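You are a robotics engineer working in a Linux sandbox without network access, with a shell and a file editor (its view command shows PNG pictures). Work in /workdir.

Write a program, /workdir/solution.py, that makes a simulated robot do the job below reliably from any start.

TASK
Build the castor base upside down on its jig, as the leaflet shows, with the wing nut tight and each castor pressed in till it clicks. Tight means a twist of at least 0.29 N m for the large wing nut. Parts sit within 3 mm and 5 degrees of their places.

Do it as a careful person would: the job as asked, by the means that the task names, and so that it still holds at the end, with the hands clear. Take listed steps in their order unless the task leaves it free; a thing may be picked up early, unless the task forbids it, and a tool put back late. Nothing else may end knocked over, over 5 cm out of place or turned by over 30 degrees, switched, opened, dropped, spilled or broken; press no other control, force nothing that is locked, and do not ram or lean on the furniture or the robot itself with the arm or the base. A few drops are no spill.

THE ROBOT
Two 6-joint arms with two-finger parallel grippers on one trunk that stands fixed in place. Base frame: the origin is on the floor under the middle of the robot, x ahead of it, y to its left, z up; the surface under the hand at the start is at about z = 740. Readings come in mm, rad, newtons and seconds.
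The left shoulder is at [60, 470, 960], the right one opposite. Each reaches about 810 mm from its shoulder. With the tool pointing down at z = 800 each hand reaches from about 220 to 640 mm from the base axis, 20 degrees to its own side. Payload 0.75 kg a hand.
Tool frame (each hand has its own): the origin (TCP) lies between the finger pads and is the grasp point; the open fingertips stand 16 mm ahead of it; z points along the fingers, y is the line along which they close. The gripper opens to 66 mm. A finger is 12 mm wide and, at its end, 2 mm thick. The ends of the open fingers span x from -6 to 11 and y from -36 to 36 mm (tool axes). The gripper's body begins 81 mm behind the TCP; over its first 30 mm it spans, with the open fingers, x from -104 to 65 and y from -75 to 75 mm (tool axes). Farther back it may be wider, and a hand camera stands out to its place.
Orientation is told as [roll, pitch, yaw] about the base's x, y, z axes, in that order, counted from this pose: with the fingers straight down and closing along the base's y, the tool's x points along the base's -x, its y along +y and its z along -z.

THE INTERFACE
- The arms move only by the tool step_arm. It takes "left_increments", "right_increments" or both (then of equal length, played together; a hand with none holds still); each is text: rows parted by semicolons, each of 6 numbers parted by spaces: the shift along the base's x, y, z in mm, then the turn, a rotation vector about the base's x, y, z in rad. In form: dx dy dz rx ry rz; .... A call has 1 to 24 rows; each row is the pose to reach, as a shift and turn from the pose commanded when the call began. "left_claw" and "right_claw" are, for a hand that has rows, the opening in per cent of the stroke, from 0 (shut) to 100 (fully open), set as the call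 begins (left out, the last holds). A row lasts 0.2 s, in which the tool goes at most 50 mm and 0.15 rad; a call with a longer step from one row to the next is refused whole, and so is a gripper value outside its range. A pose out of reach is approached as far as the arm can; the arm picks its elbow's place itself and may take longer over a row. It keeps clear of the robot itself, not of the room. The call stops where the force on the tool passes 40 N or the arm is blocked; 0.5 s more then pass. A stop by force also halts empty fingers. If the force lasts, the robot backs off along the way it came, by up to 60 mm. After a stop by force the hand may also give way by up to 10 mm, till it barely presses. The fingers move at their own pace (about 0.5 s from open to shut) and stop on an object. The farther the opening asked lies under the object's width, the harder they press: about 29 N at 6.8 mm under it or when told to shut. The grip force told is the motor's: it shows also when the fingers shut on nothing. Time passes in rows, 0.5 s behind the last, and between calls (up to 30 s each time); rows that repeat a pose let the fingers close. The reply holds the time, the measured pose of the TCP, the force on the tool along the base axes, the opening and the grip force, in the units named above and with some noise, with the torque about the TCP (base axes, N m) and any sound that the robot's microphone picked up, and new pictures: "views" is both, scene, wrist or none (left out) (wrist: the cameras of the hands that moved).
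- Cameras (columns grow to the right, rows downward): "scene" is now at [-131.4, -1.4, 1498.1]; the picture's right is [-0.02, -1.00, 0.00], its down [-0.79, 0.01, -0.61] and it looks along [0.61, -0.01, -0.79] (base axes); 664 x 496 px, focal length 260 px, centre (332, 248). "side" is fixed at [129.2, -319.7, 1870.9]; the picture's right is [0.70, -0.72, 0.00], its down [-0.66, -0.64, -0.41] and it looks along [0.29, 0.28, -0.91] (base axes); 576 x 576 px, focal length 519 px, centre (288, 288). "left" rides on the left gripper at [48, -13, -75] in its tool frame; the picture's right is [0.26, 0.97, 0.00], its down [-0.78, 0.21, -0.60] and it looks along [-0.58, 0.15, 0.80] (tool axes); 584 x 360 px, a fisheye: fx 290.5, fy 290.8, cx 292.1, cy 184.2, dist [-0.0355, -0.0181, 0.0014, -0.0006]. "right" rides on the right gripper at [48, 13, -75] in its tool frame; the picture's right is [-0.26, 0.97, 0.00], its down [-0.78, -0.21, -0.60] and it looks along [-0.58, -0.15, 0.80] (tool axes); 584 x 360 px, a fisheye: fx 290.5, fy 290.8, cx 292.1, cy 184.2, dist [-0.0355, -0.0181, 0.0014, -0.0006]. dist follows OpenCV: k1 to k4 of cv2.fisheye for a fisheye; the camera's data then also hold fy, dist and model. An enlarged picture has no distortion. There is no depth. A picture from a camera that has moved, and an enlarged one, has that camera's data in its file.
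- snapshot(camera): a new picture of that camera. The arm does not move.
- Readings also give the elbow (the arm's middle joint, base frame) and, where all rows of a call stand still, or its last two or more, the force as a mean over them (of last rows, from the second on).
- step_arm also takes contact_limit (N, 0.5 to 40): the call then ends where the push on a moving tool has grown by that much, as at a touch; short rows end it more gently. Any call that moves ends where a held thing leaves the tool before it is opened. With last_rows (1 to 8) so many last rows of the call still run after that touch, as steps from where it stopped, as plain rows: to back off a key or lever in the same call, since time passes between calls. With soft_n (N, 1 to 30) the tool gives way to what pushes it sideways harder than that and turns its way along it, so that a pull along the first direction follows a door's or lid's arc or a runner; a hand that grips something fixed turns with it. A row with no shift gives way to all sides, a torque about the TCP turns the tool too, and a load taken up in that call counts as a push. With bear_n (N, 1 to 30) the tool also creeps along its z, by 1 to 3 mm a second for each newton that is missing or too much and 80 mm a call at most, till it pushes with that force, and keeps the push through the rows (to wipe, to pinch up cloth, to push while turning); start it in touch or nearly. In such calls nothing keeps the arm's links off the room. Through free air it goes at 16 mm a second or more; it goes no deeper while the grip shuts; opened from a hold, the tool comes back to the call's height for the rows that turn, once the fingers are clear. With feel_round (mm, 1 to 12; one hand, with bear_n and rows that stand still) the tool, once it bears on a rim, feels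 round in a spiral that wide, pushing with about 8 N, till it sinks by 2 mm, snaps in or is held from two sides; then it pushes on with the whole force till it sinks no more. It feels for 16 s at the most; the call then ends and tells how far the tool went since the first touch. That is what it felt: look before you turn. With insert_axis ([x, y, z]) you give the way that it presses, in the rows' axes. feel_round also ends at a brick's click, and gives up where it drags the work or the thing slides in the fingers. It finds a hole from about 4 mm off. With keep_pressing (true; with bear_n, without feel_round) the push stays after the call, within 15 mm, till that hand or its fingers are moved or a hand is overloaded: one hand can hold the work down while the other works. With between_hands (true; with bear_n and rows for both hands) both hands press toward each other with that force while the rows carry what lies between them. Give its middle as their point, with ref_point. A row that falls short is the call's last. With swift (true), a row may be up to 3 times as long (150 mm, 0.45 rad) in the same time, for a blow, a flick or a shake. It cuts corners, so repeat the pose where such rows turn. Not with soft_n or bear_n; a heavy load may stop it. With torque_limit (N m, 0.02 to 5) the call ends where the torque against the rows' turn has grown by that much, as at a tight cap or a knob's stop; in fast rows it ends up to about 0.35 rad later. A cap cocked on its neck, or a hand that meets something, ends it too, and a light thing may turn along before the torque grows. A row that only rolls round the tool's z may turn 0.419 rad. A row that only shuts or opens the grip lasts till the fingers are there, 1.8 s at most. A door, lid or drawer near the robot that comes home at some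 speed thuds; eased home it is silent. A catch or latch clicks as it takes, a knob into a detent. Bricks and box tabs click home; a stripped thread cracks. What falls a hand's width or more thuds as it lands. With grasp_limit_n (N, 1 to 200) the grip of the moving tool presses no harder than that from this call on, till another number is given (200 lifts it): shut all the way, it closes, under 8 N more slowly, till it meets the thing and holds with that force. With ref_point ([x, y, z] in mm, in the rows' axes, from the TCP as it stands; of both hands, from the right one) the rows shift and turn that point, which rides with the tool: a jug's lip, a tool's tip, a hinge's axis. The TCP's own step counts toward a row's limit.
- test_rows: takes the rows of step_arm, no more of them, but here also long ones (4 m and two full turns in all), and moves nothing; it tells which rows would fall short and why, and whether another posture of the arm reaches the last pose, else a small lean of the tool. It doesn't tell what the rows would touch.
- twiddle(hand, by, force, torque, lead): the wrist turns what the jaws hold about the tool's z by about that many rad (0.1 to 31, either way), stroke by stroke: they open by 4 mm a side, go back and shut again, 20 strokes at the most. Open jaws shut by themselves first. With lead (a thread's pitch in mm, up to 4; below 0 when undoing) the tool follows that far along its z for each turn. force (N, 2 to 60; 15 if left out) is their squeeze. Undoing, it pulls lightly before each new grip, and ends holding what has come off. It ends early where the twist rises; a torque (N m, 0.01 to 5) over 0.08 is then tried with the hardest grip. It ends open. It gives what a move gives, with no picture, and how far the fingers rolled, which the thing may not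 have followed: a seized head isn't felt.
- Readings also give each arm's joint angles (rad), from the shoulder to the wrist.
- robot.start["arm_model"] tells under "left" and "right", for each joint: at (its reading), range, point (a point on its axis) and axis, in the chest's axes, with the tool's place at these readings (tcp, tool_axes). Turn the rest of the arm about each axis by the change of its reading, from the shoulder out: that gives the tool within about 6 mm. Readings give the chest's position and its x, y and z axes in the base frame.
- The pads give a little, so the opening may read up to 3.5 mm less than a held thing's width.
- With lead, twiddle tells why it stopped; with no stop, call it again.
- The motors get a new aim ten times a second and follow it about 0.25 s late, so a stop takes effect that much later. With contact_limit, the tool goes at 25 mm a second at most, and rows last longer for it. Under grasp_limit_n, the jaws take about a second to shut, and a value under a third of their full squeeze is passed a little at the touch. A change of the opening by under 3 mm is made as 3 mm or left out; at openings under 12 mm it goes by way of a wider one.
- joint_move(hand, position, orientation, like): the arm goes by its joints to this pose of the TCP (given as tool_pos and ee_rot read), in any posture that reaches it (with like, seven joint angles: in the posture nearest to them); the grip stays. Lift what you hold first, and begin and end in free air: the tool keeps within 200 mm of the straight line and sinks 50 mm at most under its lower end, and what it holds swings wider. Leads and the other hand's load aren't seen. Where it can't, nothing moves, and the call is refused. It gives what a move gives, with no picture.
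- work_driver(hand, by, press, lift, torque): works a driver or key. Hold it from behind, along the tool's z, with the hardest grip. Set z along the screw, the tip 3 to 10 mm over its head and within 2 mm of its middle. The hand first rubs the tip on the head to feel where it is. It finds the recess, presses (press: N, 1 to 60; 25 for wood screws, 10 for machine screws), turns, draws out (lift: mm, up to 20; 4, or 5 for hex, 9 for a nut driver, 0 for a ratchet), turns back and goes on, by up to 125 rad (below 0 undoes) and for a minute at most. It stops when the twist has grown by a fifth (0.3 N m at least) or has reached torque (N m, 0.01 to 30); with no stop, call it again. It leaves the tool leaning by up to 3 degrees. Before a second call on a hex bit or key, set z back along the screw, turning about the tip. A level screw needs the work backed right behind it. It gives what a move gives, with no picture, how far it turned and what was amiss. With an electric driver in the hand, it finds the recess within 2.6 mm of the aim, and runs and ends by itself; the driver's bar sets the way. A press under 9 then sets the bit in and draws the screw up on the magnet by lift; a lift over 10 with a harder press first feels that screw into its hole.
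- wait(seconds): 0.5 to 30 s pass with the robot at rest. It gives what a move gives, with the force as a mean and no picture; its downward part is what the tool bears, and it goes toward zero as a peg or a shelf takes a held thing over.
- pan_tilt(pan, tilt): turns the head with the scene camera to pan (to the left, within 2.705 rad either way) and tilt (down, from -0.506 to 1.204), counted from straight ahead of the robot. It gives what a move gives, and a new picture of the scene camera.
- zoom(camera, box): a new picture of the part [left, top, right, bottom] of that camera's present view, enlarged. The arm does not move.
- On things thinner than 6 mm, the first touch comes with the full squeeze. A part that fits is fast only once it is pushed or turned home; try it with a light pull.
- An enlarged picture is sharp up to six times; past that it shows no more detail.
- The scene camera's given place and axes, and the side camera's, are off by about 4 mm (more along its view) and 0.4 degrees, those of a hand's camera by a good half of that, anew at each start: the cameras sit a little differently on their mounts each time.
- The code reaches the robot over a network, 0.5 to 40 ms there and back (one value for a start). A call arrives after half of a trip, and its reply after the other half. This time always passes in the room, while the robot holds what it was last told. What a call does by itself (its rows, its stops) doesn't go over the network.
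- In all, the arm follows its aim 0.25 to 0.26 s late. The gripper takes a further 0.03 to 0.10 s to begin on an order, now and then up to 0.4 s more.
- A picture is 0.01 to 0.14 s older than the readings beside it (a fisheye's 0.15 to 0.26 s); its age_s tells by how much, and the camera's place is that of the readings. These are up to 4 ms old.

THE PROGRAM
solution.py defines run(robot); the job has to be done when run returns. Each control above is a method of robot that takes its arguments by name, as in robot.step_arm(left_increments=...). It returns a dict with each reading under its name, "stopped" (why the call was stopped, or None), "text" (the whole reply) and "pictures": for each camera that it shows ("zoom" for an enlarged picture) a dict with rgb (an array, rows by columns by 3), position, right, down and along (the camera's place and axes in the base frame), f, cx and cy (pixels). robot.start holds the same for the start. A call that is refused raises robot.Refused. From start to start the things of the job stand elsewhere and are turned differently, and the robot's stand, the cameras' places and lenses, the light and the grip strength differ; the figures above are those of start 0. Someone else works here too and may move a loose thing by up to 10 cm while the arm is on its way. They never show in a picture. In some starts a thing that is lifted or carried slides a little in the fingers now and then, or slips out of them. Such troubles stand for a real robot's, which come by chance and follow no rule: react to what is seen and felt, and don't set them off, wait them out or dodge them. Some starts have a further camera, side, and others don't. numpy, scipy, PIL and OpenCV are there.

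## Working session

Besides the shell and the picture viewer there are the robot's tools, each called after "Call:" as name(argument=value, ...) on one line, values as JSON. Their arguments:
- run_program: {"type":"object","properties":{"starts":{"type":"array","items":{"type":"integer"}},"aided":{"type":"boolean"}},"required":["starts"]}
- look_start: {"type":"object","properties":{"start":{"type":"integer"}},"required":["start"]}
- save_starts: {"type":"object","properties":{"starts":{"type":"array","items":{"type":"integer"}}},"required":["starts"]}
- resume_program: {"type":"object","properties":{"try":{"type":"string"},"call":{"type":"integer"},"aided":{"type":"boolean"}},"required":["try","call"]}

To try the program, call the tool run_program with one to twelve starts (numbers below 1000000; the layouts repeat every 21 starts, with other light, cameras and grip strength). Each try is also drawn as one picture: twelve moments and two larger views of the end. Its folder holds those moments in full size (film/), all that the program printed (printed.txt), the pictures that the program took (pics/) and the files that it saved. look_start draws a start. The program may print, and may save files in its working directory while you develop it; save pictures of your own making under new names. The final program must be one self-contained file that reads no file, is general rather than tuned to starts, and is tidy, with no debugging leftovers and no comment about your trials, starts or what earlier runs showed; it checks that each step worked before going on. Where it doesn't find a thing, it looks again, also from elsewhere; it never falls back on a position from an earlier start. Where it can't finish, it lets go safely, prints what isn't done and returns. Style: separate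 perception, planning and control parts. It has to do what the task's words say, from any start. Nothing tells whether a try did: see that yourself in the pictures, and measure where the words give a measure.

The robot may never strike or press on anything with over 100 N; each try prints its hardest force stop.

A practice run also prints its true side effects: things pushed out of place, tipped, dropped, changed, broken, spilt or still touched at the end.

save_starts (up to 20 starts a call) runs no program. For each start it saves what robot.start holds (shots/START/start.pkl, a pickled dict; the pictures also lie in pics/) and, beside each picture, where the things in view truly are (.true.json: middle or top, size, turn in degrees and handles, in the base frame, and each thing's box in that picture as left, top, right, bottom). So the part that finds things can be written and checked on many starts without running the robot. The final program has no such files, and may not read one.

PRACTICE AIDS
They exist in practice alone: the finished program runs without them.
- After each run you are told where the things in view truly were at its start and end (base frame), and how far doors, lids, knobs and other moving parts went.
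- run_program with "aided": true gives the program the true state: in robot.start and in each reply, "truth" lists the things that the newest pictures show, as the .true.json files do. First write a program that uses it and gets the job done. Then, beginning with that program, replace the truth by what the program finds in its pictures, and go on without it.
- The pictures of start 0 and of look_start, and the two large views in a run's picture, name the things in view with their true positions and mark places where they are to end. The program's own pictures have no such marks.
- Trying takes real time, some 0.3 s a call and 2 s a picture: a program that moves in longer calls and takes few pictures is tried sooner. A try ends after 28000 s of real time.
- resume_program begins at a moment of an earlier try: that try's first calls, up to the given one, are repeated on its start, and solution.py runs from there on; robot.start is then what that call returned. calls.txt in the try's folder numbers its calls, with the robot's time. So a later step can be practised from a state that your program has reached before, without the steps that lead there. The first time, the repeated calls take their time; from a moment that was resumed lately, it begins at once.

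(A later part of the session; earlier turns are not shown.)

```bash
cd /workdir; cat src/41_work.py
```

```text
def field(point, half):
    """The corners of a cube round a point, for a picture to take in."""
    return point + half * np.array(list(itertools.product((-1, 1), repeat=3)))


class Worker:
    """The skills: moving about, looking, taking, putting down, seating and turning the hub."""

    def __init__(self, rig, scene):
        self.rig, self.scene = rig, scene
        self.observer, self.planner = Observer(scene), Planner(scene, rig.arms)

    def travel(self, arm, pose, opening=None, rest=0):
        """Takes a hand through free air to a pose."""
        points = arm.points() if opening is None else arm.points(opening)
        q = arm.chain.solve(pose)
        route = Space(self.scene).route(arm.chain, arm.q, q, points) if arm.chain.allows(q, -0.03) else None
        if route is None:
            raise Trouble(f"the {arm.side} arm has no free way to where it is needed")
        arm.follow(route, opening, rest)

    def park(self, but=None):
        for arm in self.rig.arms:
            pose = park_pose(arm.chain)
            if arm is not but and norm(difference(pose, arm.pose)[:3]) > 50:
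                self.travel(arm, pose)

    def look_from(self, arm, tool, opening=None):
        """Brings a hand to where its camera has a good view of what it would grip at a tool pose."""
        pose = look_pose(tool)
        clearance = Space(self.scene).clearance(pose, arm.points(opening or arm.opening))
        self.travel(arm, raised(pose, float(np.clip(6 - clearance, 0, 60))), opening, rest=2)

    def picture_of(self, arm, body):
        return arm.picture(apply(body.pose, body.shape.corners(22)))

    def calibrate(self):
        """Looks at the hub from some sides with each hand, to learn how the arms truly stand."""
        hub, calibration = self.scene.hub, Calibration(self.rig.arms, self.scene.hub)
        for arm in self.rig.arms:
            found = 0
            for view in ((0, 55, 240), (40, 45, 230), (0, 58, 240, 69), (-40, 45, 230), (0, 58, 240, -69),
                         (20, 38, 270), (-20, 38, 270), (0, 45, 300)):
                pose = view_pose(arm, self.scene.centre + 50 * EZ, *view)
                if found < 5 and arm.chain.allows(arm.chain.solve(pose), 0.05):
                    self.travel(arm, pose, arm.STROKE, rest=2)
                    picture = arm.picture()
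                    if mount := find_mount(picture, arm.mount, arm.fingers()):
                        calibration.add(arm, mount, False)
                    if find_camera(picture, hub, 0.05 if found else 0.2):
                        calibration.add(arm, picture.camera, True)
                        calibration.solve()
                        found += 1
            self.park()
            if found < 3:
                raise Trouble(f"the {arm.side} hand's camera does not find the hub")

    def survey(self):
        self.park()
        self.observer.overview(self.rig.head_view())

    def inspect(self, point):
        """Looks for loose parts round a point, with the camera of the nearer hand."""
        arm = min(self.rig.arms, key=lambda arm: norm(point - arm.chain.shoulder))
        space = Space(self.scene)
        for view in itertools.product((0, 35, -35), (70, 58, 82, 46), (260, 320)):
            pose = view_pose(arm, point, *view)
            if arm.chain.allows(arm.chain.solve(pose), 0.05) and space.clearance(pose, arm.points()) > space.GAP:
                self.park(but=arm)
                self.travel(arm, pose, arm.STROKE, rest=2)
                self.observer.close_view(arm.picture())
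                return

    def sight(self, move):
        """Looks closely at a move's part; gives the number of the grip to take it with, and the picture."""
        arm, body, grips = move.arm, move.body, GRIPS[move.body.shape]
        grip = self.planner.grip_for(move, 0.15)
        self.park(but=arm)
        for _ in range(3):
            self.look_from(arm, body.pose @ grips.poses[grip], grips.openings[grip])
            view = self.picture_of(arm, body)
            if not self.observer.refine(view, body):
                self.scene.loose.remove(body)
                raise Mislaid(body)
            grip = self.planner.grip_for(move, 1.0)
            if grip is None:
                raise Replan
            if abs(arm.chain.solve(look_pose(body.pose @ grips.poses[grip])) - arm.q).max() < 0.6:
                break
        return grip, view

    def reach(self, arm, tool, opening):
        """Brings the open fingers down round what they are to grip."""
        over = Space(self.scene).above(tool, hand_points(arm.chain, opening))
        self.travel(arm, over, opening)
        arm.settle(over, 1.5, 5.0, 1.5 * DEG, tries=2)
        arm.line(tool, pace=10)
        if difference(tool, arm.pose)[2] < -7:
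            raise Trouble("the fingers met something on their way down")
        arm.settle(tool, 0.9, 1.1, 1.5 * DEG, tries=3)

    def grasp(self, arm, body, grip):
        grips = GRIPS[body.shape]
        self.reach(arm, body.pose @ grips.poses[grip], grips.openings[grip])
        arm.grip(0)
        if not -4.5 < arm.opening - grips.widths[grip] < 3:
            raise Trouble(f"the fingers did not close on the {body.shape.name} as planned")
        held = inverse(arm.pose) @ body.pose
        held = shift(0, -(held @ grips.poses[grip])[1, 3], 0) @ held
        self.scene.loose.remove(body)
        arm.load = Load(body.shape, held, grips.widths[grip], grips.openings[grip], grips.presses[grip])

    def lift(self, arm):
        arm.trace([raised(arm.pose, height) for height in (4, 9, 18, 32)])
        self.check_grip(arm)

    def check_grip(self, arm):
        if arm.opening < arm.load.width - 8:
            raise Trouble(f"the {arm.load.shape.name} has slipped out of the fingers")

    def look_at_load(self, arm, around=np.zeros((0, 3))):
        """Fits the held part anew; gives the picture, which takes in some more points, and the part's body."""
        self.check_grip(arm)
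        load = arm.load
        cloud = apply(load.held, load.shape.cloud)
        view = arm.picture(np.r_[around, apply(arm.pose, cloud[np.linalg.norm(cloud, axis=1) < 65]),
                                 field(apply(arm.pose, PAD), 22)])
        body = self.observer.find_load(view, arm.pose, load)
        return view, body or Body(arm.pose @ load.held, shape=load.shape)

    def release(self, arm, expected):
        """Lets go and looks where the part has come to rest; gives the picture and the part's body."""
        load, tool = arm.load, arm.pose
        arm.relax()
        arm.grip(load.opening)
        arm.load, body = None, Body(expected, shape=load.shape)
        self.scene.loose.append(body)
        self.look_from(arm, tool)
        view = self.picture_of(arm, body)
        if not self.observer.find_released(view, body):
            self.scene.loose.remove(body)
            raise Mislaid(body)
        return view, body

    def put_down(self, arm, staging=None):
        """Puts the held part on a free place of the work top."""
        load = arm.load
        staging = staging or self.planner.staging(Body(arm.pose @ load.held, shape=load.shape))
        for _ in range(3):
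            place, held = staging.best(Space(self.scene), arm, load), load.held
            if place is None:
                raise Trouble(f"there is no free place for the {load.shape.name}")
            self.travel(arm, raised(place, 25) @ inverse(held), rest=2)
            self.look_at_load(arm)
            if norm(difference(load.held, held)[3:]) < 8 * DEG:
                break
        tool = place @ inverse(load.held)
        arm.line(raised(tool, 6), pace=10)
        arm.settle(raised(tool, 5), 3.0, 1.5, 1.0 * DEG, tries=2)
        arm.line(raised(tool, -2.5), pace=3, free=False)
        self.release(arm, place)

    def seat(self, arm):
        """Puts the held part into an empty seat, or down again if it is not held so that it can go in."""
        load, fitting = arm.load, FITTINGS[arm.load.shape]
        for _ in range(3):
            choice, held = self.planner.seat_for(arm, load), load.held
            if choice is None:
                self.put_down(arm)
                return
            insertion = Insertion(self, arm, *choice)
            self.travel(arm, insertion.tool(fitting.entry + 14), rest=2)
            insertion.look()
            if norm(difference(load.held, held)[3:]) < 8 * DEG:
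                break
        insertion.enter()
        self.finish(insertion)

    def finish(self, insertion):
        """Takes a part the rest of the way into its seat, lets go and checks that it sits."""
        arm, shape = insertion.arm, insertion.shape
        if arm.load.presses:
            clicked = insertion.press()
        else:
            clicked = False
            arm.line(insertion.tool(insertion.fitting.end), pace=6, free=False)
        view, body = self.release(arm, insertion.seat)
        slot = self.observer.seated_slot(view, body)
        if slot is None:
            raise Replan
        if clicked or shape is not CASTOR:
            self.scene.adopt(body, slot)

    def carry_out(self, move):
        """Takes a loose part to its seat or to a staging place. One that sits already is left there."""
        arm, body = move.arm, move.body
        grip, view = self.sight(move)
        slot = self.observer.seated_slot(view, body) if body.shape is self.scene.next_shape() else None
        if slot is not None and body.shape is not CASTOR:
            self.scene.adopt(body, slot)
            return
        self.planner.tried.append(body.pose @ GRIPS[body.shape].poses[grip])
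        self.grasp(arm, body, grip)
        if slot is not None and arm.load.presses:
            insertion = Insertion(self, arm, slot, self.scene.seat_like(body, slot))
            insertion.look()
            self.finish(insertion)
        else:
            self.lift(arm)
            if move.staging:
                self.put_down(arm, move.staging)
            else:
                self.seat(arm)
        self.planner.tried.pop()

    def turn_hub(self, angle):
        """Turns the hub by as much of an angle as one push on a leg can."""
        push = self.planner.push(angle)
        if push is None:
            raise Trouble("no leg is within reach to turn the hub by")
        arm, scene = push.arm, self.scene
        self.park(but=arm)
        self.travel(arm, Space(scene).above(push.start, hand_points(arm.chain, 0)), 0)
        arm.line(push.start, pace=12)
        arm.settle(push.start, 2.0, 2.0, 2 * DEG, tries=1)
        arm.line(push.path[0], pace=6)
        arm.trace(push.path[1:], rest=1, free=False)
        scene.turn_hub(push.angle)
        arm.line(arm.pose @ inverse(push.path[0]) @ blend(push.path[0], push.start, 0.6), pace=6)
        self.look_from(arm, arm.pose, 50)
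        self.look_at_leg(arm, push.slot)

    def look_at_leg(self, arm, slot):
        leg = Body(self.scene.hub.pose @ seat_pose(LEG, slot), shape=LEG)
        pose = self.observer.find_leg(self.picture_of(arm, leg), leg.pose, slot)
        if pose is None:
            raise Trouble("a fitted leg is not where it should be")
        return pose

    def tighten(self):
        """Holds a leg with one hand and runs the nut down with the other till it is tight."""
        fork = self.planner.fork()
        brace = fork and self.planner.brace(fork)
        if not brace:
            raise Trouble("the nut and a leg are not both within reach")
        helper, slot, grip = brace
        self.park(but=helper)
        self.look_from(helper, self.scene.hub.pose @ seat_pose(LEG, slot) @ grip, 60)
        self.reach(helper, self.look_at_leg(helper, slot) @ grip, 60)
        helper.grip(0)
        if abs(helper.opening - 33) > 5:
            raise Trouble("the fingers did not close on a leg's end")
        self.travel(fork.arm, fork.pose(STUD_TOP + 32), Arm.STROKE, rest=2)
        Spanner(self, fork).run()
        self.park(but=helper)
        helper.grip(60)

    def recover(self):
        """Frees the hands after a step that went wrong, and puts down what they still carry."""
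        for arm in sorted(self.rig.arms, key=lambda arm: norm(arm.pose[:2, 3] - self.scene.centre[:2])):
            if arm.load and arm.opening < arm.load.width - 8:
                arm.load = None
            if not arm.load and 5 < arm.opening < 55:
                arm.relax()
                arm.grip(arm.opening + 10)
            if way_up := Space(self.scene).climb(arm.chain, arm.q, arm.points())[1:]:
                arm.follow(way_up, free=False)
            if not arm.synced:
                arm.sync()
        for arm in self.rig.arms:
            if arm.load:
                self.put_down(arm)


class Insertion:
    """Bringing a held part into a seat, by what the hand's camera sees of both."""

    OFFSETS = np.array([(0, 0, 0), (0, 0, 0), (1, 0, 0), (-0.5, 0.9, 0), (-0.5, -0.9, 0)])     # of the tries

    def __init__(self, worker, arm, slot, seat):
        self.worker, self.arm, self.slot, self.shape = worker, arm, slot, arm.load.shape
        self.fitting = FITTINGS[self.shape]
        self.support = worker.scene.hub.pose @ support_pose(self.shape, slot)
        self.local, self.offset = inverse(self.support) @ seat, np.zeros(3)

    @property
    def seat(self):
        return self.support @ self.local

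    @property
    def tip(self):
        """The part's leading end, in the tool's frame."""
        return apply(self.arm.load.held, self.fitting.tip)

    @property
    def miss(self):
        """Where the leading end is, from where it is when the part sits."""
        return apply(self.arm.pose, self.tip) - apply(self.seat, self.fitting.tip) - self.offset

    def tool(self, height):
        return shift(self.offset + height * EZ) @ self.seat @ inverse(self.arm.load.held)

    def look(self):
        mouth = apply(self.seat, self.fitting.tip) + self.fitting.entry * EZ
        around = field(mouth, 32) if self.fitting.support is LEG else field(self.worker.scene.centre + 55 * EZ, 45)
        view, body = self.worker.look_at_load(self.arm, np.r_[around, field(mouth, 20)])
        support = self.worker.observer.find_support(view, self.shape, self.slot, self.support, [body])
        if support is not None:
            self.support = support

    def align(self):
        """Brings the leading end just over the mouth."""
        height, play = self.fitting.entry + 3.5, self.fitting.play
        self.arm.line(self.tool(height + 1), pace=8)
        for _ in range(4):
            self.arm.settle(self.tool(height), 0.75 * play, 1.8, 0.7 * DEG, tries=4, point=self.tip)
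            self.arm.send([self.arm.aim])
            self.look()
            if norm(self.miss[:2]) < play and norm(difference(self.tool(height), self.arm.pose)[3:]) < 1.3 * DEG:
                return

    def enter(self):
        """Gets the leading end into the mouth, trying again where it lands on the rim."""
        entry = self.fitting.entry
        depth = max(self.fitting.end, entry - 10)
        for offset in self.OFFSETS:
            self.offset = offset * self.fitting.play
            self.align()
            self.arm.line(self.tool(depth), pace=4, rest=1, free=False)
            self.look()
            self.offset = np.zeros(3)
            if self.miss[2] < max(entry - 4, min(entry + 0.5, 3)) and norm(self.miss[:2]) < 3:
                return
            self.arm.line(raised(self.arm.pose, entry + 6 - self.miss[2]), pace=6)
        raise Trouble(f"the {self.shape.name} does not go into its seat")

    def press(self):
        """Presses the part down, harder and harder; tells whether it clicked."""
        arm, snaps = self.arm, self.worker.rig.snaps
        arm.line(self.tool(2), pace=4, free=False)
        for force in (10, 16, 21, 25, 29, 32):
            arm.press(self.tool(0.5), self.tip, force)
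            if self.worker.rig.snaps > snaps:
                return True
        return False


class Spanner:
    """Running the wing nut down by half turns, with the fingers astride it."""

    TIGHT_LAG = 5.5 * DEG       # of the roll joint: some 0.7 N m, well over what is asked
    ASTRIDE, END = 26.0, 2.95

    def __init__(self, worker, fork):
        self.worker, self.scene, self.fork, self.arm = worker, worker.scene, fork, fork.arm
        self.level = math.inf

    def run(self):
        height = self.measure()
        for _ in range(24):
            self.lower(max(HUB_TOP + DISC_TOP + WASHER_TOP + height + 4, 87))
            firm = self.stroke(slowly=height < 0.9)
            height = self.measure()
            if firm and height < 0.5:
                self.scene.tight = True
                return
        raise Trouble("the wing nut does not come down")

    def measure(self):
        """The nut's height over the washer."""
        height = self.worker.observer.find_nut(self.arm.picture(field(self.scene.centre + 78 * EZ, 45)))
        if height is None:
            raise Trouble("the wing nut is not to be seen on the stud")
        return height

    def lower(self, level):
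        if abs(level - self.level) > 2 or (level == 87 != self.level):
            self.level = level
            self.arm.line(self.fork.pose(level), pace=8)
            self.arm.settle(self.fork.pose(level), 1.0, 1.5, 1.0 * DEG, point=(0, 0, 12))

    def stroke(self, slowly):
        """Turns the nut by up to half a turn; tells whether it came up tight."""
        arm, firm, posture = self.arm, False, self.arm.q
        arm.roll(self.fork.roll_for(self.scene.hub.pose @ self.scene.fitted[NUT, 0]))
        opening = self.ASTRIDE
        while not firm and arm.rolled[0] < self.END - 0.01:
            lag = np.subtract(*arm.rolled)
            step = (0.25 if lag < 2 * DEG else 0.12) if slowly else math.inf
            try:
                arm.roll(min(arm.rolled[0] + step, self.END), opening)
            except Stopped:
                arm.sync(np.r_[posture[:5], arm.q[5]])
            firm, opening = np.subtract(*arm.rolled) > self.TIGHT_LAG, None
        arm.roll(arm.rolled[1] - 0.2)
        arm.roll(0, arm.STROKE)
        return firm
```

```bash
cd /workdir; cat src/90_job.py
```

```text
# ======================================================================================
# The job
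# ======================================================================================

class Job:
    """Works through the leaflet, one checked step at a time."""

    STEPS, TROUBLES = 120, 20       # after so many the job is given up

    def __init__(self, rig):
        self.rig = rig
        for arm in rig.arms:
            arm.sync()
            arm.follow([arm.chain.solve(park_pose(arm.chain))], arm.STROKE)
        hub = find_hub(rig.head_view()) or find_hub(rig.head_view())
        if hub is None:
            raise Trouble("the hub on its jig is not to be seen")
        self.worker = Worker(rig, Scene(hub))
        self.worker.calibrate()
        self.scene, self.planner = self.worker.scene, self.worker.planner
        self.scene.start()
        self.surveyed = None        # the stage in which the head last looked over the work top
        self.steps = self.troubles = 0
        self.upset = False

    def run(self):
        while self.steps < self.STEPS and self.troubles < self.TROUBLES:
            self.steps += 1
            try:
                if not self.step():
                    return
            except Replan:
                continue
            except Mislaid as mislaid:
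                self.planner.hints.append(mislaid.body.centre)
                self.surveyed = None
            except Trouble as trouble:
                print(f"Trying again: {trouble}.")
                self.troubles, self.upset, self.surveyed = self.troubles + 1, True, None

    def step(self):
        """Does the next thing that is to be done; tells whether there was any."""
        scene, worker = self.scene, self.worker
        shape = scene.next_shape()
        stage = {BUSH: "bushes", CASTOR: "castors", None: "end"}.get(shape, "base")
        if self.upset:
            worker.recover()
            self.upset = False
        elif (NUT, 0) in scene.fitted and not scene.tight and self.surveyed:
            worker.tighten()
        elif self.surveyed != stage:
            worker.survey()
            self.surveyed = stage
        elif shape is not None:
            return self.fit_one(shape)
        elif abs(scene.turned) > 2.5 * DEG:
            self.turn_hub(-scene.turned)
        else:
            worker.park()
            return False
        return True

    def fit_one(self, shape):
        """Takes a step toward fitting one part of a kind; tells whether any such part was found."""
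        scene, planner = self.scene, self.planner
        bodies = self.find(shape)
        if not bodies:
            return False
        sitting = [body for body in bodies if scene.slot_near(body) is not None]
        blocking = scene.in_the_way() if shape is LEG else []
        others = [body for body in blocking if body not in bodies]
        if sitting:
            self.carry_out(planner.fitting_move(sitting), shape)
        elif others:
            self.clear(others[0])
        elif angle := planner.hub_turn(bodies):
            self.turn_hub(angle)
        else:
            self.carry_out(planner.fitting_move(blocking or bodies), shape)
        return True

    def find(self, shape):
        """The loose parts of a kind. If none is known, the hands' cameras search the work top."""
        for point in self.planner.search_points():
            if any(body.shape is shape for body in self.scene.loose):
                break
            self.worker.inspect(point)
        return [body for body in self.scene.loose if body.shape is shape]

    def turn_hub(self, angle):
        blocking = [body for body in self.scene.in_the_way() if self.scene.slot_near(body) is None]
        if blocking:
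            self.clear(blocking[0])
        else:
            self.worker.turn_hub(angle)

    def clear(self, body):
        self.carry_out(self.planner.clearing_move(body) or self.planner.freeing_move([body]), body.shape)

    def carry_out(self, move, shape):
        if move is None:
            raise Trouble(f"no way was found to take the {shape.name}")
        self.worker.carry_out(move)

    def undone(self):
        """What is still to do, in words."""
        counts = {shape.name: len(self.scene.empty(shape)) for shape in FITTINGS}
        return ([f"{count} x {name} not fitted" for name, count in counts.items() if count]
                + ["wing nut not tight"] * (not self.scene.tight))

    def stand_down(self):
        """Leaves the hands empty and clear of the work."""
        for _ in range(3):
            with contextlib.suppress(Trouble):
                self.worker.recover()
                self.worker.park()
                return


def run(robot):
    try:
        job = Job(Rig(robot))
    except Trouble as trouble:
        print(f"Nothing is built: {trouble}.")
        return
    job.run()
    job.stand_down()
    print("Not done: " + "; ".join(job.undone()) + "." if job.undone() else "The castor base is built.")
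```

```bash
cd /workdir; cat src/12_fittings.py src/24_scene.py src/25_observer.py
```

```text
@dataclasses.dataclass
class Fitting:
    """How a kind of part goes in. Heights are those of the part over its seat."""

    count: int
    seat: np.ndarray            # in the frame of its support
    support: Shape
    entry: float                # where its leading end meets the mouth
    end: float                  # where the hand takes it before letting go
    play: float                 # how far off the middle its leading end may be at the mouth
    tip: tuple = (0, 0, 0)      # the leading end, in the part's frame
    spins: int = 24             # in how many turns about its z it may be offered


FITTINGS = {                    # in the leaflet's order
    LEG: Fitting(5, shift(LEG_SEAT, 0, SLOT_FLOOR), HUB, 40, -5, 0.5, tip=(-82, 0, 0), spins=1),
    DISC: Fitting(1, shift(0, 0, HUB_TOP), HUB, STUD_TOP - HUB_TOP, -3, 0.7),
    WASHER: Fitting(1, shift(0, 0, HUB_TOP + DISC_TOP), HUB, STUD_TOP - HUB_TOP - DISC_TOP, 5.5, 0.7),
    NUT: Fitting(1, shift(0, 0, STUD_TOP - 1.5), HUB, 2, -4, 0.6),
    BUSH: Fitting(5, shift(SOCKET, 0, SOCKET_TOP + FLANGE - BUSH_TOP), LEG, BUSH_TOP - FLANGE, 6, 0.8),
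    CASTOR: Fitting(5, shift(SOCKET, 0, SOCKET_TOP + FLANGE), LEG, STEM, 0, 0.7, tip=(0, 0, -STEM))}


def support_pose(shape, slot):
    """The frame, in the hub's, that the seat of a part in one of the five slots is given in."""
    station = turn(EZ, slot * 72 * DEG)
    return station @ FITTINGS[LEG].seat if FITTINGS[shape].support is LEG else station


def seat_pose(shape, slot):
    return support_pose(shape, slot) @ FITTINGS[shape].seat


@dataclasses.dataclass
class Load:
    """A part in a hand, and the grip that it was taken with."""

    shape: Shape
    held: np.ndarray            # its pose in the tool's frame
    width: float
    opening: float
    presses: bool


class Scene:
    """What is known about the work top: the hub, the parts that are fitted or loose, and the rest."""

    SWEEP = 213.0               # how far from the hub the fitted legs reach

    def __init__(self, hub):
        self.hub = hub
        self.fitted = {}        # by (shape, slot): the part's pose in the hub's frame
        self.tight = False
        self.loose, self.fixtures = [], []
        self.top = None         # the corners of the work top, as far as it was seen
        self.home = self.tall = self.ground = None
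        self.start()

    def start(self):
        """Takes the hub's pose as the one that it stands at by itself."""
        self.home = heading(self.hub.pose[:, 0])
        self.tall = Relief([self.jig]).height
        self.tall[Relief.grid()[..., 0] < 205] = TABLE + 100        # the robot's own stand
        self.ground = self.tall.copy()                              # with things of unknown kind

    @property
    def centre(self):
        return self.hub.pose[:3, 3]

    @property
    def jig(self):
        return Body(shift(self.centre), shape=JIG)

    @property
    def turned(self):
        """How far the hub is turned from the way that it stood at first."""
        return wrap(heading(self.hub.pose[:, 0]) - self.home)

    def turn_hub(self, angle):
        self.hub.pose = self.hub.pose @ turn(EZ, angle)

    def turn_toward(self, leg, slot):
        """The turn of the hub that would bring a slot's socket to that of a leg's pose."""
        return wrap(heading(apply(leg, EX * SOCKET) - self.centre) - heading(self.hub.pose[:, 0]) - slot * 72 * DEG)

    def assembly(self, without=()):
        return [self.hub] + [Body(self.hub.pose @ pose, shape=key[0])
                             for key, pose in self.fitted.items() if key not in without]

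    def empty(self, shape):
        """The slots that still lack a kind of part."""
        return [slot for slot in range(FITTINGS[shape].count) if (shape, slot) not in self.fitted]

    def slot_near(self, body):
        """The empty slot that a loose part seems to sit in, or None."""
        tip = FITTINGS[body.shape].tip
        misses = {slot: apply(body.pose, tip) - apply(self.hub.pose @ seat_pose(body.shape, slot), tip)
                  for slot in self.empty(body.shape)}
        return next((slot for slot, miss in misses.items() if norm(miss[:2]) < 20 and abs(miss[2]) < 9), None)

    def seat_like(self, body, slot):
        """A slot's seat, turned about its z as a part is."""
        seat = self.hub.pose @ seat_pose(body.shape, slot)
        return seat @ turn(EZ, heading((inverse(seat) @ body.pose)[:, 0]) * (FITTINGS[body.shape].spins > 1))

    def adopt(self, body, slot):
        """Counts a loose part as fitted."""
        self.loose.remove(body)
        self.fitted[body.shape, slot] = inverse(self.hub.pose) @ self.seat_like(body, slot)

    def next_shape(self):
        """The first kind of part in the leaflet's order that is not all in yet, or None."""
        return next((shape for shape in FITTINGS if self.empty(shape)), None)

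    def missing(self):
        """How many parts of each kind are neither fitted nor known to lie somewhere."""
        return {shape: len(self.empty(shape)) - sum(body.shape is shape for body in self.loose)
                for shape in USUAL_RESTS}

    def in_the_way(self):
        """The loose parts that a fitted leg may run into."""
        clouds = [apply(body.pose, body.shape.cloud) - self.centre for body in self.loose]
        return [body for body, cloud in zip(self.loose, clouds)
                if ((np.hypot(*cloud.T[:2]) < self.SWEEP) & (cloud[:, 2] > SLOT_FLOOR - 3)).any()]

    def lying_on(self, body):
        """The loose parts that lie on or over another."""
        top, found = Relief([body]).widened(-2), []
        for other in self.loose:
            cloud = apply(other.pose, other.shape.cloud)
            under = top[Relief.cells(cloud)]
            if other is not body and ((under > TABLE + 1) & (cloud[:, 2] > under + 1)).sum() > 2:
                if other.centre[2] > body.centre[2]:
                    found.append(other)
        return found


def spun(pose, point, angles):
    """A pose turned about the vertical through a point, by each of some angles in degrees."""
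    return turned_about(pose, point, EZ, np.array(angles) * DEG)


def is_seated(body, seat, across):
    """Whether a part is down in a seat whose place is known to within across."""
    tip = FITTINGS[body.shape].tip
    miss = apply(body.pose, tip) - apply(seat, tip)
    loosely = body.shape in (NUT, CASTOR)       # these two go the last of the way later
    return (norm(miss[:2]) < across and abs(miss[2]) < (3.5 if loosely else 2.0)
            and lean(body.pose) < (7 if loosely else 3.5) * DEG)


class Observer:
    """Keeps a scene up to date from pictures."""

    def __init__(self, scene):
        self.scene, self.head = scene, None

    def overview(self, view):
        """Takes in the head's view of the whole work top."""
        scene, first = self.scene, self.head is None
        if first:
            view.camera = Body(view.told, [4, 4, 10, 0.007, 0.007, 0.007])
            aim_camera(view, [scene.hub], 30)
            fit([(view, [scene.hub])], (8, 5, 3, 2, 1.3, 1, 1))
            self.head = Body(view.camera.pose)
        view.camera = self.head
        edges, colours = EdgeMap(view), Colours(view, scene.centre)
        if first:
            outline = cv2.convexHull(np.argwhere(colours.top)[:, ::-1].astype(np.int32))
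            scene.top = view.on_level(outline[:, 0], TABLE)
        self.find_turn(edges)
        self.check_seats(view)
        within = np.array(list(itertools.product((200, 840), (-800, 700), [TABLE + 10])))
        survey = self.survey(edges, colours, outlined(view, [scene.top]) & outlined(view, [within]))
        if first:
            scene.fixtures = survey.fixtures()
        scene.loose += survey.parts(scene.missing())
        heights = self.unknown_heights(view, survey.strange(), colours.shaded)
        if first:
            scene.tall = np.maximum(scene.tall, np.where(heights > TABLE + 120, heights, 0))
        scene.ground = np.maximum(scene.tall, np.where(heights > TABLE + 120, 0, heights))

    def close_view(self, view):
        """Takes in a wide view from a hand's camera."""
        scene, edges = self.scene, EdgeMap(view)
        if len(Colours.samples(view, scene.centre)) < 20:
            return
        fingers = silhouette(view, [Body(view.camera.pose @ pose, shape=shape) for shape, pose, _ in view.covers], 4)
        edges.blank(fingers)
        pixels = np.moveaxis(np.indices(view.size[::-1])[::-1], 0, -1)
        near = np.linalg.norm(view.on_level(pixels, TABLE) - view.camera.pose[:3, 3], axis=-1) < 420
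        for body in self.survey(edges, Colours(view, scene.centre), near & ~fingers).parts(scene.missing()):
            scene.loose.append(body)
            close = np.linalg.norm(Relief.grid() - body.centre, axis=-1) < body.shape.radius + 50
            scene.ground[close] = scene.tall[close]

    def survey(self, edges, colours, region):
        """Forgets the loose parts that are gone, and gives a search of the view for new ones."""
        scene = self.scene
        scene.loose = [body for body in scene.loose if self.may_be_there(edges.view, body)]
        flat = [body for body in scene.assembly() if body.shape in (HUB, LEG, DISC)]
        rest = [body for body in scene.assembly() if body.shape not in (HUB, LEG, DISC)]
        region = region & (cv2.erode(colours.bare.astype(np.uint8), round_kernel(6)) == 0)
        return Survey(edges, [*flat, scene.jig, *scene.fixtures], rest + scene.loose, region, colours)

    def covers(self, *without):
        """All the bodies of the scene but some loose ones and some (shape, slot)."""
        scene = self.scene
        return [scene.jig, *scene.assembly(without), *scene.fixtures,
                *(body for body in scene.loose if body not in without)]

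    def may_be_there(self, view, body):
        """Whether the view shows a loose part where it was, or could not show it."""
        seen = observe(view, body.shape, body.pose, level_spread(body.pose, 2, 1, 0.02, 0.04), self.covers(body))
        return seen.support > 0.5 or seen.seen < 0.15 * len(body.shape.edges)

    def find_turn(self, edges):
        """Finds how the hub is turned, from its legs if it has any."""
        scene, view = self.scene, edges.view
        legs = {slot: pose for (shape, slot), pose in scene.fitted.items() if shape is LEG}
        turns = np.arange(-180, 180) * DEG
        hubs, still = scene.hub.pose @ turn(EZ, turns), np.zeros((1, 2), int)
        scores = [edges.scores(edges.coarse, LEG, hubs @ pose, still) for pose in legs.values()]
        scores = np.mean(scores or [edges.scores(edges.fine, HUB, hubs, still)], 0)[:, 0]
        scene.turn_hub(turns[np.argmax(scores - 0.1 * abs(turns))])
        misses = []
        for slot, pose in legs.items():
            pose = scene.hub.pose @ pose
            leg = observe(view, LEG, pose, level_spread(pose, 3, 0.5, 0.005, 0.03), self.covers((LEG, slot)))
            if leg.support > 0.5:
                misses.append(scene.turn_toward(leg.pose, slot))
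        if misses:
            scene.turn_hub(np.mean(misses))

    def check_seats(self, view):
        """Drops the fitted parts that are gone, and takes as loose those that lie in an empty seat."""
        scene, order = self.scene, list(FITTINGS)
        for shape, slot in [(shape, slot) for shape in order for slot in range(FITTINGS[shape].count)]:
            key, later = (shape, slot), order[order.index(shape) + 1:]
            if key in scene.fitted and shape is not NUT and any(other[0] in later for other in scene.fitted):
                continue
            if key in scene.fitted:
                body = self.in_seat(view, shape, slot)
                if body.support < 0.35 and body.seen > 30:
                    del scene.fitted[key]
            elif shape is scene.next_shape() and scene.missing()[shape] > 0:
                body = self.in_seat(view, shape, slot)
                if body.support > 0.6 and all(norm(body.centre - other.centre) > 10 for other in scene.loose):
                    scene.loose.append(body)

    def in_seat(self, view, shape, slot):
        """The best fit of a part at a seat, in any turn that it may have there."""
        seat = self.scene.hub.pose @ self.scene.fitted.get((shape, slot), seat_pose(shape, slot))
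        spread, covers = level_spread(seat, 2.5, 3 if shape is NUT else 1, 0.02, 0.1), self.covers((shape, slot))
        body = observe(view, shape, seat, spread, covers, 3)
        if body.support < 0.6 and shape in (NUT, CASTOR):
            body = best_of(observe(view, shape, pose, spread, covers, 5)
                           for pose in spun(seat, seat[:3, 3], range(0, 360, 20)))
        return body

    def unknown_heights(self, view, strange, shaded):
        """How high a thing may stand on each cell, if all of it is to show in the strange pixels."""
        cores = cv2.morphologyEx((strange & ~shaded).astype(np.uint8), cv2.MORPH_OPEN, round_kernel(6))
        strange = cv2.dilate(cores, np.ones((71, 71), np.uint8)) & strange
        strange = cv2.morphologyEx(strange, cv2.MORPH_OPEN, round_kernel(7))
        strange = cv2.morphologyEx(strange, cv2.MORPH_CLOSE, round_kernel(12)) > 0
        grid, heights = Relief.grid(), np.full(Relief.SIZE, TABLE, np.float32)
        alive = Relief.within(self.scene.top, 10) & view.contains(view.project(grid))
        for rise in range(0, 300, 6):
            pixels = view.project(grid[alive] + rise * EZ)
            columns, rows = pixels.clip(0, view.size - 1).astype(int).T
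            alive[alive] = strange[rows, columns]
            heights[alive] = TABLE + rise + 6
        return heights

    def refine(self, view, body):
        """Fits a loose part anew from a close picture; tells whether it is still there."""
        seen = locate(view, body.shape, spun(body.pose, body.centre, (0, 14, -14, 28, -28)),
                      level_spread(body.pose, 4, 1.5, 0.06, 0.15), self.covers(body), 12)
        if seen:
            body.pose = seen.pose
        return bool(seen)

    def find_load(self, view, tool, load):
        """Fits a held part anew, which may have slid or swung between the fingers; gives its body or None."""
        pad = inverse(load.held) @ shift(PAD)
        carry = np.kron(np.eye(2), pad[:3, :3])
        carry[:3, 3:] = np.cross(np.eye(3), pad[:3, 3]) @ pad[:3, :3]
        spread = carry @ np.diag(np.square([2, 0.5, 2, 0.03, 0.12, 0.03])) @ carry.T
        poses = tool @ turned_about(load.held, PAD, EY, np.array([0, 8, -8, 18, -18, 30, -30]) * DEG)
        body = locate(view, load.shape, poses, spread, self.covers(), 8)
        if body:
            load.held = inverse(tool) @ body.pose
        return body

    def find_hub(self, view, pose, covers=()):
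        """The hub's pose as a hand's camera sees it, or None. Its turn is kept, where it shows."""
        scene, spin = self.scene, 0.001 if (DISC, 0) in self.scene.fitted else 0.04
        hub = locate(view, HUB, spun(pose, pose[:3, 3], (0, 6, -6) if spin > 0.01 else (0,)),
                     level_spread(pose, 2, 1, 0.004, spin), [*scene.assembly()[1:], *covers], 4)
        if hub:
            scene.turn_hub(wrap(heading(hub.pose[:, 0]) - heading(scene.hub.pose[:, 0])))
        return hub and hub.pose

    def find_leg(self, view, pose, slot, covers=()):
        """A fitted leg's pose as a hand's camera sees it, or None. The hub's turn is set by it."""
        scene = self.scene
        leg = locate(view, LEG, spun(pose, scene.centre, (0, 5, -5, 10, -10)), level_spread(pose, 3, 1, 0.004, 0.03),
                     [*scene.assembly([(LEG, slot)]), *covers], 12)
        if leg:
            scene.turn_hub(scene.turn_toward(leg.pose, slot))
        return leg and leg.pose

    def find_support(self, view, shape, slot, pose, covers=()):
        """The frame that a seat is given in, as a hand's camera sees it near a pose; or None."""
        if FITTINGS[shape].support is LEG:
            return self.find_leg(view, pose, slot, covers)
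        hub = self.find_hub(view, pose @ inverse(support_pose(shape, slot)), covers)
        return None if hub is None else hub @ support_pose(shape, slot)

    def seated_slot(self, view, body):
        """The empty slot that a loose part is seen to sit in, or None."""
        slot = self.scene.slot_near(body)
        if slot is not None:
            support = self.scene.hub.pose @ support_pose(body.shape, slot)
            support = self.find_support(view, body.shape, slot, support, [body])
            if support is not None and is_seated(body, support @ FITTINGS[body.shape].seat, 3.0):
                return slot
        return None

    def find_released(self, view, body):
        """Fits a part that was let go just over its pose; tells whether it has come to rest there."""
        poses = [raised(body.pose, height) for height in (0, 4, 10, 18)]
        seen = locate(view, body.shape, poses, level_spread(body.pose, 1.5, 4, 0.04, 0.08), self.covers(body), 5)
        if seen:
            body.pose = seen.pose
        return bool(seen) or self.refine(view, body)

    def find_nut(self, view):
        """The nut's height over the washer, or None. Its pose is kept in the scene."""
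        scene = self.scene
        disc, nut = (scene.hub.pose @ scene.fitted[shape, 0] for shape in (DISC, NUT))
        seen = locate(view, DISC, [disc], level_spread(disc, 2, 1, 0.004, 0.001), [Body(nut, shape=NUT)], 3)
        if not seen:
            return None
        offset = shift(seen.pose[:3, 3] - disc[:3, 3])
        body = best_of(observe(view, NUT, pose, level_spread(nut, 0.7, 2, 0.01, 0.2), widths=(8, 5, 3, 2, 1.3, 1, 1))
                       for pose in offset @ nut @ turn(EZ, np.arange(8) * math.pi / 8))
        if body.support < 0.5:
            return None
        height = (inverse(seen.pose) @ body.pose)[2, 3]
        own = turn(EZ, heading(body.pose[:, 0]) - heading(scene.hub.pose[:, 0]))
        scene.fitted[NUT, 0] = raised(own, HUB_TOP + height)
        return height - DISC_TOP - WASHER_TOP
```

```bash
cd /workdir; cat src/30_kin.py src/31_space.py src/32_grips.py
```

```text
# ======================================================================================
# Planning
# ======================================================================================

class Chain:
    """The kinematics of one arm: waist, shoulder, elbow, forearm roll, wrist pitch and roll.

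    Joint angles are always the ones that the motors read; offsets and base say how the arm truly
    stands. The wrist is kept bent to one side, since the arm gets stuck where it is straight.
    Most methods take stacks of angles or poses as well.
    """

    UPPER, FORE, HAND = np.array([59.55, 0.0, 300.0]), 300.0, 199.75
    JOINTS = [0, 1, 3, 4, 5, 6]             # the readings have a seventh, unused, joint
    AXES = np.array([EZ, EY, EY, EZ, EY, EZ])
    CROSS = np.cross(np.eye(3), AXES[:, None])
    SPARE = np.array([0.05, 0.005, 0.25, 0.3, 0.03, 0.12])      # what a plan leaves of each range
    STIFFNESS = np.array([50, 300, 300, 12.5, 115, 8.4])       # N m for each rad

    def __init__(self, model, chest):
        self.shoulder = np.array(chest, float).round() + model["point"][1]
        self.outward = np.sign(self.shoulder[1])
        self.signs = np.where(self.AXES[:, 2] > 0, model["axis"][0][2], 1.0)
        self.stops = np.array(model["range"])[self.JOINTS].T + [[0.004], [-0.004]]
        self.low, self.high = self.stops + [[0.056], [-0.056]]
        self.high[1], self.low[2], self.low[4] = self.stops[1, 1], 0.3, 0.22
        self.offsets, self.base = np.zeros(6), np.eye(4)

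    def links(self, q):
        """The rotation after each joint, and the places of the elbow, the wrist and the TCP."""
        angles = (q * self.signs)[..., None, None]
        own = np.eye(3) + np.sin(angles) * self.CROSS + (1 - np.cos(angles)) * (self.CROSS @ self.CROSS)
        turns = list(itertools.accumulate(np.moveaxis(own, -3, 0), np.matmul))
        elbow = self.shoulder + turns[1] @ self.UPPER
        wrist = elbow + turns[2][..., 2] * self.FORE
        return turns, elbow, wrist, wrist + turns[5][..., 2] * self.HAND

    def reading(self, q):
        """The pose that the robot reads at these joint angles."""
        turns, _, _, tcp = self.links(q)
        return frame(turns[5], tcp)

    def forward(self, q):
        """The true pose at these joint angles."""
        return self.base @ self.reading(q + self.offsets)

    def jacobian(self, q):
        turns, elbow, wrist, tcp = self.links(q)
        axes = np.einsum("jab,jb->ja", np.array(turns), self.AXES) * self.signs[:, None]
        return np.c_[np.cross(axes, tcp - np.array([self.shoulder] * 2 + [elbow] + [wrist] * 3)), axes].T

    def angles(self, reading):
        """The joint angles, elbow up, at which the robot reads a pose; stretched if it is too far."""
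        wrist = reading[..., :3, 3] - reading[..., :3, 2] * self.HAND - self.shoulder
        (x, y, z), upper = np.moveaxis(wrist, -1, 0), norm(self.UPPER)
        cosine = (x * x + y * y + z * z - upper ** 2 - self.FORE ** 2) / (2 * upper * self.FORE)
        bend, crank = np.arccos(np.clip(cosine, -1, 1)), math.atan2(self.UPPER[0], self.UPPER[2])
        waist = np.arctan2(y, x)
        slope = np.arctan2(np.hypot(x, y), z) - np.arctan2(np.sin(bend), upper / self.FORE + np.cos(bend))
        rest = turn(EY, -slope - bend) @ turn(EZ, -waist) @ reading
        return self.signs * np.stack([
            waist, slope - crank, bend + crank, np.arctan2(rest[..., 1, 2], rest[..., 0, 2]),
            np.arccos(np.clip(rest[..., 2, 2], -1, 1)), np.arctan2(rest[..., 2, 1], -rest[..., 2, 0])], -1)

    def solve(self, pose):
        """The joint angles for a true pose, whether they are within the ranges or not."""
        return self.angles(inverse(self.base) @ pose) - self.offsets

    def allows(self, q, spare=0.0):
        return ((q > self.low + spare) & (q < self.high - spare)).all(-1)

    def strain(self, q):
        """How ill a posture suits fine work: stretched, twisted or near the end of a range."""
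        room = np.minimum(q - self.low, self.high - q)
        cost = ((np.maximum(0.9 - q[..., 2], 0) / 0.2) ** 2 + (q[..., 3] / 2.2) ** 2
                + (np.maximum(0.7 - q[..., 4], 0) / 0.3) ** 2 + (np.maximum(0.13 - room[..., 1], 0) / 0.07) ** 2
                + ((np.maximum(0.25 - room[..., 4:], 0) / 0.2) ** 2).sum(-1))
        return np.where(self.allows(q, self.SPARE), cost, np.inf)


def box_points(xs, ys, zs):
    """Points on the faces of a box."""
    grid = np.array(list(itertools.product(
        *(np.linspace(low, high, 2 + (high - low) // 20) for low, high in (xs, ys, zs)))))
    return grid[((grid == grid.min(0)) | (grid == grid.max(0))).any(1)]


FINGER_POINTS = np.array([
    (x, y, TIP[2] - back) for back in (0, 3, 6, 10, 15, 21, 28, 36, 46, 61, 78)
    for x in np.linspace(-1.5 - 0.35 * min(back, 61), 9 + 0.3 * min(back, 61), 3 + back // 20)
    for y in (0.1 * min(back, 61), min(2 + 0.39 * back, 23))])
PALM_POINTS = np.vstack([           # of the right hand: its rail, its two cameras and its wrist
    box_points((-28, 28), (-80, 80), (-112, -75)), box_points((39, 69), (-1, 29), (-98, -67)),
    box_points((-110, -57), (-27, 27), (-138, -92)), box_points((-42, 42), (-42, 42), (-240, -170))[::2]])


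def hand_points(chain, *openings):
    """Points all over a hand, in the tool's frame, with the fingers at each of some openings."""
    fingers = [(FINGER_POINTS + EY * opening / 2) * [1, side, 1] for opening in openings for side in (1, -1)]
    return np.vstack([PALM_POINTS * [1, -chain.outward, 1], *fingers])


def look_pose(tool):
    """Where the hand's camera has a good view of what the tool is to grip."""
    return tool @ shift(10, 0, -65)


def view_pose(arm, point, side, rise, distance, roll=0.0):
    """The tool's pose for a wide view of a point: from so far to the side of the arm's own way to it."""
    sight = np.array([-math.sin(22 * DEG), 0, math.cos(22 * DEG)])
    axes = (rot(EZ * (heading(point - arm.chain.shoulder) + side * DEG)) @ rot(EY * (rise - 68) * DEG)
            @ DOWN @ rot(EZ * roll * DEG))
    return frame(axes, point - axes @ (arm.mount[:3, 3] + sight * distance))


def park_pose(chain):
    """Where a hand is out of the other's way and out of the head's view."""
    return frame(rot(EZ * 0.3 * chain.outward) @ DOWN, (330, 550 * chain.outward, 1080))


class Space:
    """The free room over the work top. What is free at a pose is free all the way up from it."""

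    PRICES = {0: 4.0, 2: 2.0, 4: 0.8, 8: 0.25, 12: 0.0}     # of a hand with so many mm round it
    MARGIN, GAP = 12, 20                                    # beside and under a hand on its way
    DETOURS = sorted(itertools.product(np.arange(0, 0.9, 0.04), (0, 0.2, 0.45, 0.7)),
                     key=lambda detour: detour[0] + 0.3 * detour[1])

    def __init__(self, scene, without=(), assembly=True):
        bodies = scene.loose + scene.fixtures + (scene.assembly() if assembly else [])
        self.relief = Relief([body for body in bodies if body not in without], scene.ground)
        self.maps = {}

    def heights(self, margin):
        if margin not in self.maps:
            self.maps[margin] = self.relief.widened(margin)
        return self.maps[margin]

    def clearance(self, poses, points, margin=MARGIN):
        """How high some points, at each pose, are over whatever is near them."""
        world = apply(poses, points)
        return (world[..., 2] - self.heights(margin)[Relief.cells(world)]).min(-1)

    def crowding(self, poses, points):
        """The price of each pose for the narrowness round some points; infinite where they hit."""
        prices = np.full(len(poses), np.inf)
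        for first in range(0, len(poses), 1000):
            world = apply(poses[first:first + 1000], points)
            cells = np.ravel_multi_index(Relief.cells(world), Relief.SIZE)
            for margin, price in self.PRICES.items():
                room = (world[..., 2] - self.heights(margin).take(cells)).min(1)
                prices[first:first + 1000][room > margin / 4] = price
        return prices

    def rate(self, chain, tools, openings, widths):
        """The cost of gripping or letting go at each of some tool poses, coming from above."""
        steep = -tools[:, 2, 2]
        costs = np.where((steep > 0.45) & (abs(tools[:, 2, 1]) < 0.3), 1 - steep, np.inf)
        able = np.flatnonzero(np.isfinite(costs))
        q = chain.solve(tools[able])
        costs[able] += chain.strain(q)
        for other in (raised(tools[able], 70), look_pose(tools[able])):
            near = chain.solve(other)
            costs[able[~chain.allows(near, 0.04) | (abs(near - q).max(1) > 0.8)]] = np.inf
        jaws = np.broadcast_to(np.c_[openings, widths], (len(tools), 2))
        for pair in np.unique(jaws[np.isfinite(costs)], axis=0):
            able = np.isfinite(costs) & (jaws == pair).all(1)
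            costs[able] += self.crowding(tools[able], hand_points(chain, *pair))
        return costs

    def above(self, pose, points):
        """The pose, raised till the points are well clear of everything."""
        return raised(pose, float(np.clip(self.GAP - self.clearance(pose, points), 0, 110)))

    def climb(self, chain, q, points):
        """The joint angles on the way up from q, as far as is needed and within reach."""
        pose, path = chain.forward(q), [q]
        rise = self.above(pose, points)[2, 3] - pose[2, 3]
        for height in np.linspace(0, rise, 1 + math.ceil((rise - 2) / 28))[1:]:
            higher = chain.solve(raised(pose, height))
            if not chain.allows(higher) or abs(higher - path[-1]).max() > 0.6:
                break
            path.append(higher)
        return path

    def route(self, chain, start, end, points):
        """Joint angles from start to end: up, across as low as is safe, and down; or None."""
        up, down = self.climb(chain, start, points), self.climb(chain, end, points)
        ends = np.array([up[-1], down[-1]])
        for margin in (self.MARGIN, 4, 0):
            least = min(self.GAP - 6, self.clearance(chain.forward(ends), points, margin).min() - 4)
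            for lift, fold in self.DETOURS if least > 0 else ():
                path = self.arch(chain, *ends, np.array([0, -lift, fold, 0, 0, 0]))
                if (chain.allows(path[1:-1], -0.05).all()
                        and self.clearance(chain.forward(path), points, margin).min() > least):
                    return [*up[1:], *path[3::3], *down[-2::-1]]
        return None

    @staticmethod
    def arch(chain, start, end, bulge):
        """Joint angles from start to end, with a bulge between: three for each row of a move."""
        def sampled(count):
            share = np.linspace(0, 1, count + 1)[:, None]
            return start + (end - start) * share + bulge * np.minimum(4 * np.minimum(share, 1 - share), 1)
        coarse = sampled(8)
        poses = chain.reading(coarse)
        steps = np.array([difference(a, b) for a, b in zip(poses[1:], poses)])
        rows = max(np.linalg.norm(steps[:, :3], axis=1).max() / 40, abs(np.diff(coarse, axis=0)).max() / 0.22,
                   np.linalg.norm(steps[:, 3:], axis=1).max() / 0.125) * 8
        return sampled(3 * max(1, math.ceil(rows)))


NEVER = math.inf


def fan(point, closings, approach, tilts, width, room, cost=0.0, seating=lambda axes: NEVER, presses=False):
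    """Grips on a point: closing along each of some lines, coming in at each tilt about that line.

    room is how much wider than the part the fingers open; seating gives, for the tool's axes in
    the part's frame, what it costs more to put the part in with that grip.
    """
    for closing, tilt, side in itertools.product(closings, tilts, (1, -1)):
        along = rot(np.asarray(closing) * tilt * DEG) @ approach
        axes = np.c_[np.cross(side * closing, along), side * closing, along]
        yield frame(axes, point - axes @ PAD), width, min(width + room, 66), cost, seating(axes), presses


def spokes(angles, axis=EZ, first=EY):
    return [rot(axis * angle * DEG) @ first for angle in angles]


def from_above(extra=0.0, camera_on_top=0.4):
    """A seating cost that favours the hand's camera looking in under the part."""
    return lambda axes: extra + (axes[2, 0] > 0.05) * camera_on_top if axes[2, 2] < -0.6 else NEVER


class Grips:
    """The ways to hold a kind of part; each field has an entry for each grip."""

    def __init__(self, *fans):
        fields = map(np.array, zip(*itertools.chain(*fans)))
        self.poses, self.widths, self.openings, self.costs, self.seating, self.presses = fields

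    def rate(self, space, chain, poses, among=None):
        """The cost of each grip (columns) on a part at each of some poses (rows)."""
        among = np.ones(len(self.poses), bool) if among is None else among
        costs = np.full((len(poses), len(among)), NEVER)
        tools = (poses[:, None] @ self.poses[among]).reshape(-1, 4, 4)
        jaws = (np.tile(field[among], len(poses)) for field in (self.openings, self.widths))
        costs[:, among] = space.rate(chain, tools, *jaws).reshape(len(poses), -1)
        return costs


def leg_grips():
    def head_in_sight(extra):
        return lambda axes: extra + 1.5 * axes[0, 2] ** 2 if axes[0, 0] > 0 else NEVER
    tilts = range(-35, 36, 7)
    for room, cost in ((22, 0), (12, 0.7)):
        yield fan((-45, 0, 24), [EY], -EZ, tilts, 34.6, room, cost, head_in_sight(0))
        yield fan((-20, 0, 22), [EY], -EZ, tilts, 32.6, room, cost, head_in_sight(0.6))
        yield fan((8, 0, 20), [EY], -EZ, tilts, 30.3, room, cost)
        yield fan((SOCKET, 0, 26), spokes((-30, 0, 30)), -EZ, range(-30, 31, 15), 33.9, room, cost + 1.5)
    for tilt in range(-48, 49, 12):     # the socket's rim, for a leg that lies crosswise and far off
        height = 29 + 4.3 * math.cos(tilt * DEG) + 5.3 * abs(math.sin(tilt * DEG))
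        yield fan((SOCKET, 0, height), spokes(range(45, 136, 15)), -EZ, [tilt], 33.9, 16, 3.0)


def castor_grips():
    def stem_in_sight(extra):
        return lambda axes: extra if axes[2, 0] < 0 else NEVER
    for side in (1, -1):
        for tilt, extra in ((28, 1.0), (35, 0), (40, 0.1), (45, 0.4)):      # the fork: firm enough to press
            yield fan(AXLE - 2 * EZ, [EX], side * EY, [-side * tilt], 44.4, 20, 0, stem_in_sight(extra), True)
        yield fan(AXLE - 2 * EZ, [EX], side * EY, -side * np.arange(-30, 16, 15), 44.4, 20)
        yield fan(AXLE - side * 15.5 * EY, spokes(range(0, 180, 15), EY, EX), side * EY,
                  range(-60, 61, 15), 40, 16)                               # a wheel's tread
    yield fan(AXLE, [EY], -EZ, range(0, 360, 15), 42.4, 18, 0,              # the wheels' faces
              lambda axes: 5 + (axes[0, 0] > 0) if axes[2, 2] < -0.7 else NEVER)


def bush_grips():
    around = spokes(range(0, 180, 15))
    yield fan((0, 0, 23.5), around, -EZ, (-54, -47, -40, *range(-32, 33, 8), 40, 47, 54), 25, 17, 0, from_above())
    yield fan((0, 0, 23.5), around, -EZ, range(-36, 37, 18), 25, 8, 0.7, from_above())
    yield fan((0, 0, 23.5), around, -EZ, (-80, -64, 64, 80), 25, 17, 0.3)
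    yield fan((0, 0, 9), around, EZ, (-50, -35, 0, 35, 50), 16, 20, 0.5)


def nut_grips():
    for room, cost in ((20, 0), (10, 0.7)):
        yield fan((0, 0, 9), spokes((-15, 0, 15)), -EZ, range(-40, 41, 8), 23, room, cost, from_above())
        yield fan((0, 0, 9), spokes((-30, 30)), -EZ, range(-24, 25, 8), 23, room, cost + 0.2, from_above())
    yield fan((0, 0, 19), [EX], -EZ, range(0, 360, 12), 49.6, 16, 1.0, from_above(1.0))
    for x in (-19, 19):                 # one wing, where there is no room for more
        yield fan((x, 0, 20), [EY], -EZ, range(-45, 46, 15), 4.7, 10, 2.0)


def washer_grips():
    around = spokes(range(0, 180, 15))
    yield fan((0, 0, 1.5), around, -EZ, range(-32, 33, 8), 30, 18, 0, from_above())
    for tilt in range(-32, 33, 8):      # for a washer that lies flat: with the fingertips just clear
        height = 4.3 * math.cos(tilt * DEG) + 5.3 * abs(math.sin(tilt * DEG)) + 0.3
        yield fan((0, 0, height), around, -EZ, [tilt], 30, 18, 1.5, from_above())


GRIPS = {
    LEG: Grips(*leg_grips()), CASTOR: Grips(*castor_grips()), BUSH: Grips(*bush_grips()),
    NUT: Grips(*nut_grips()), WASHER: Grips(*washer_grips()),
    DISC: Grips(fan((0, 0, 12), spokes(range(0, 180, 15)), -EZ, range(-54, 55, 6), 40, 18, 0,
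                    from_above(camera_on_top=3)))}
```

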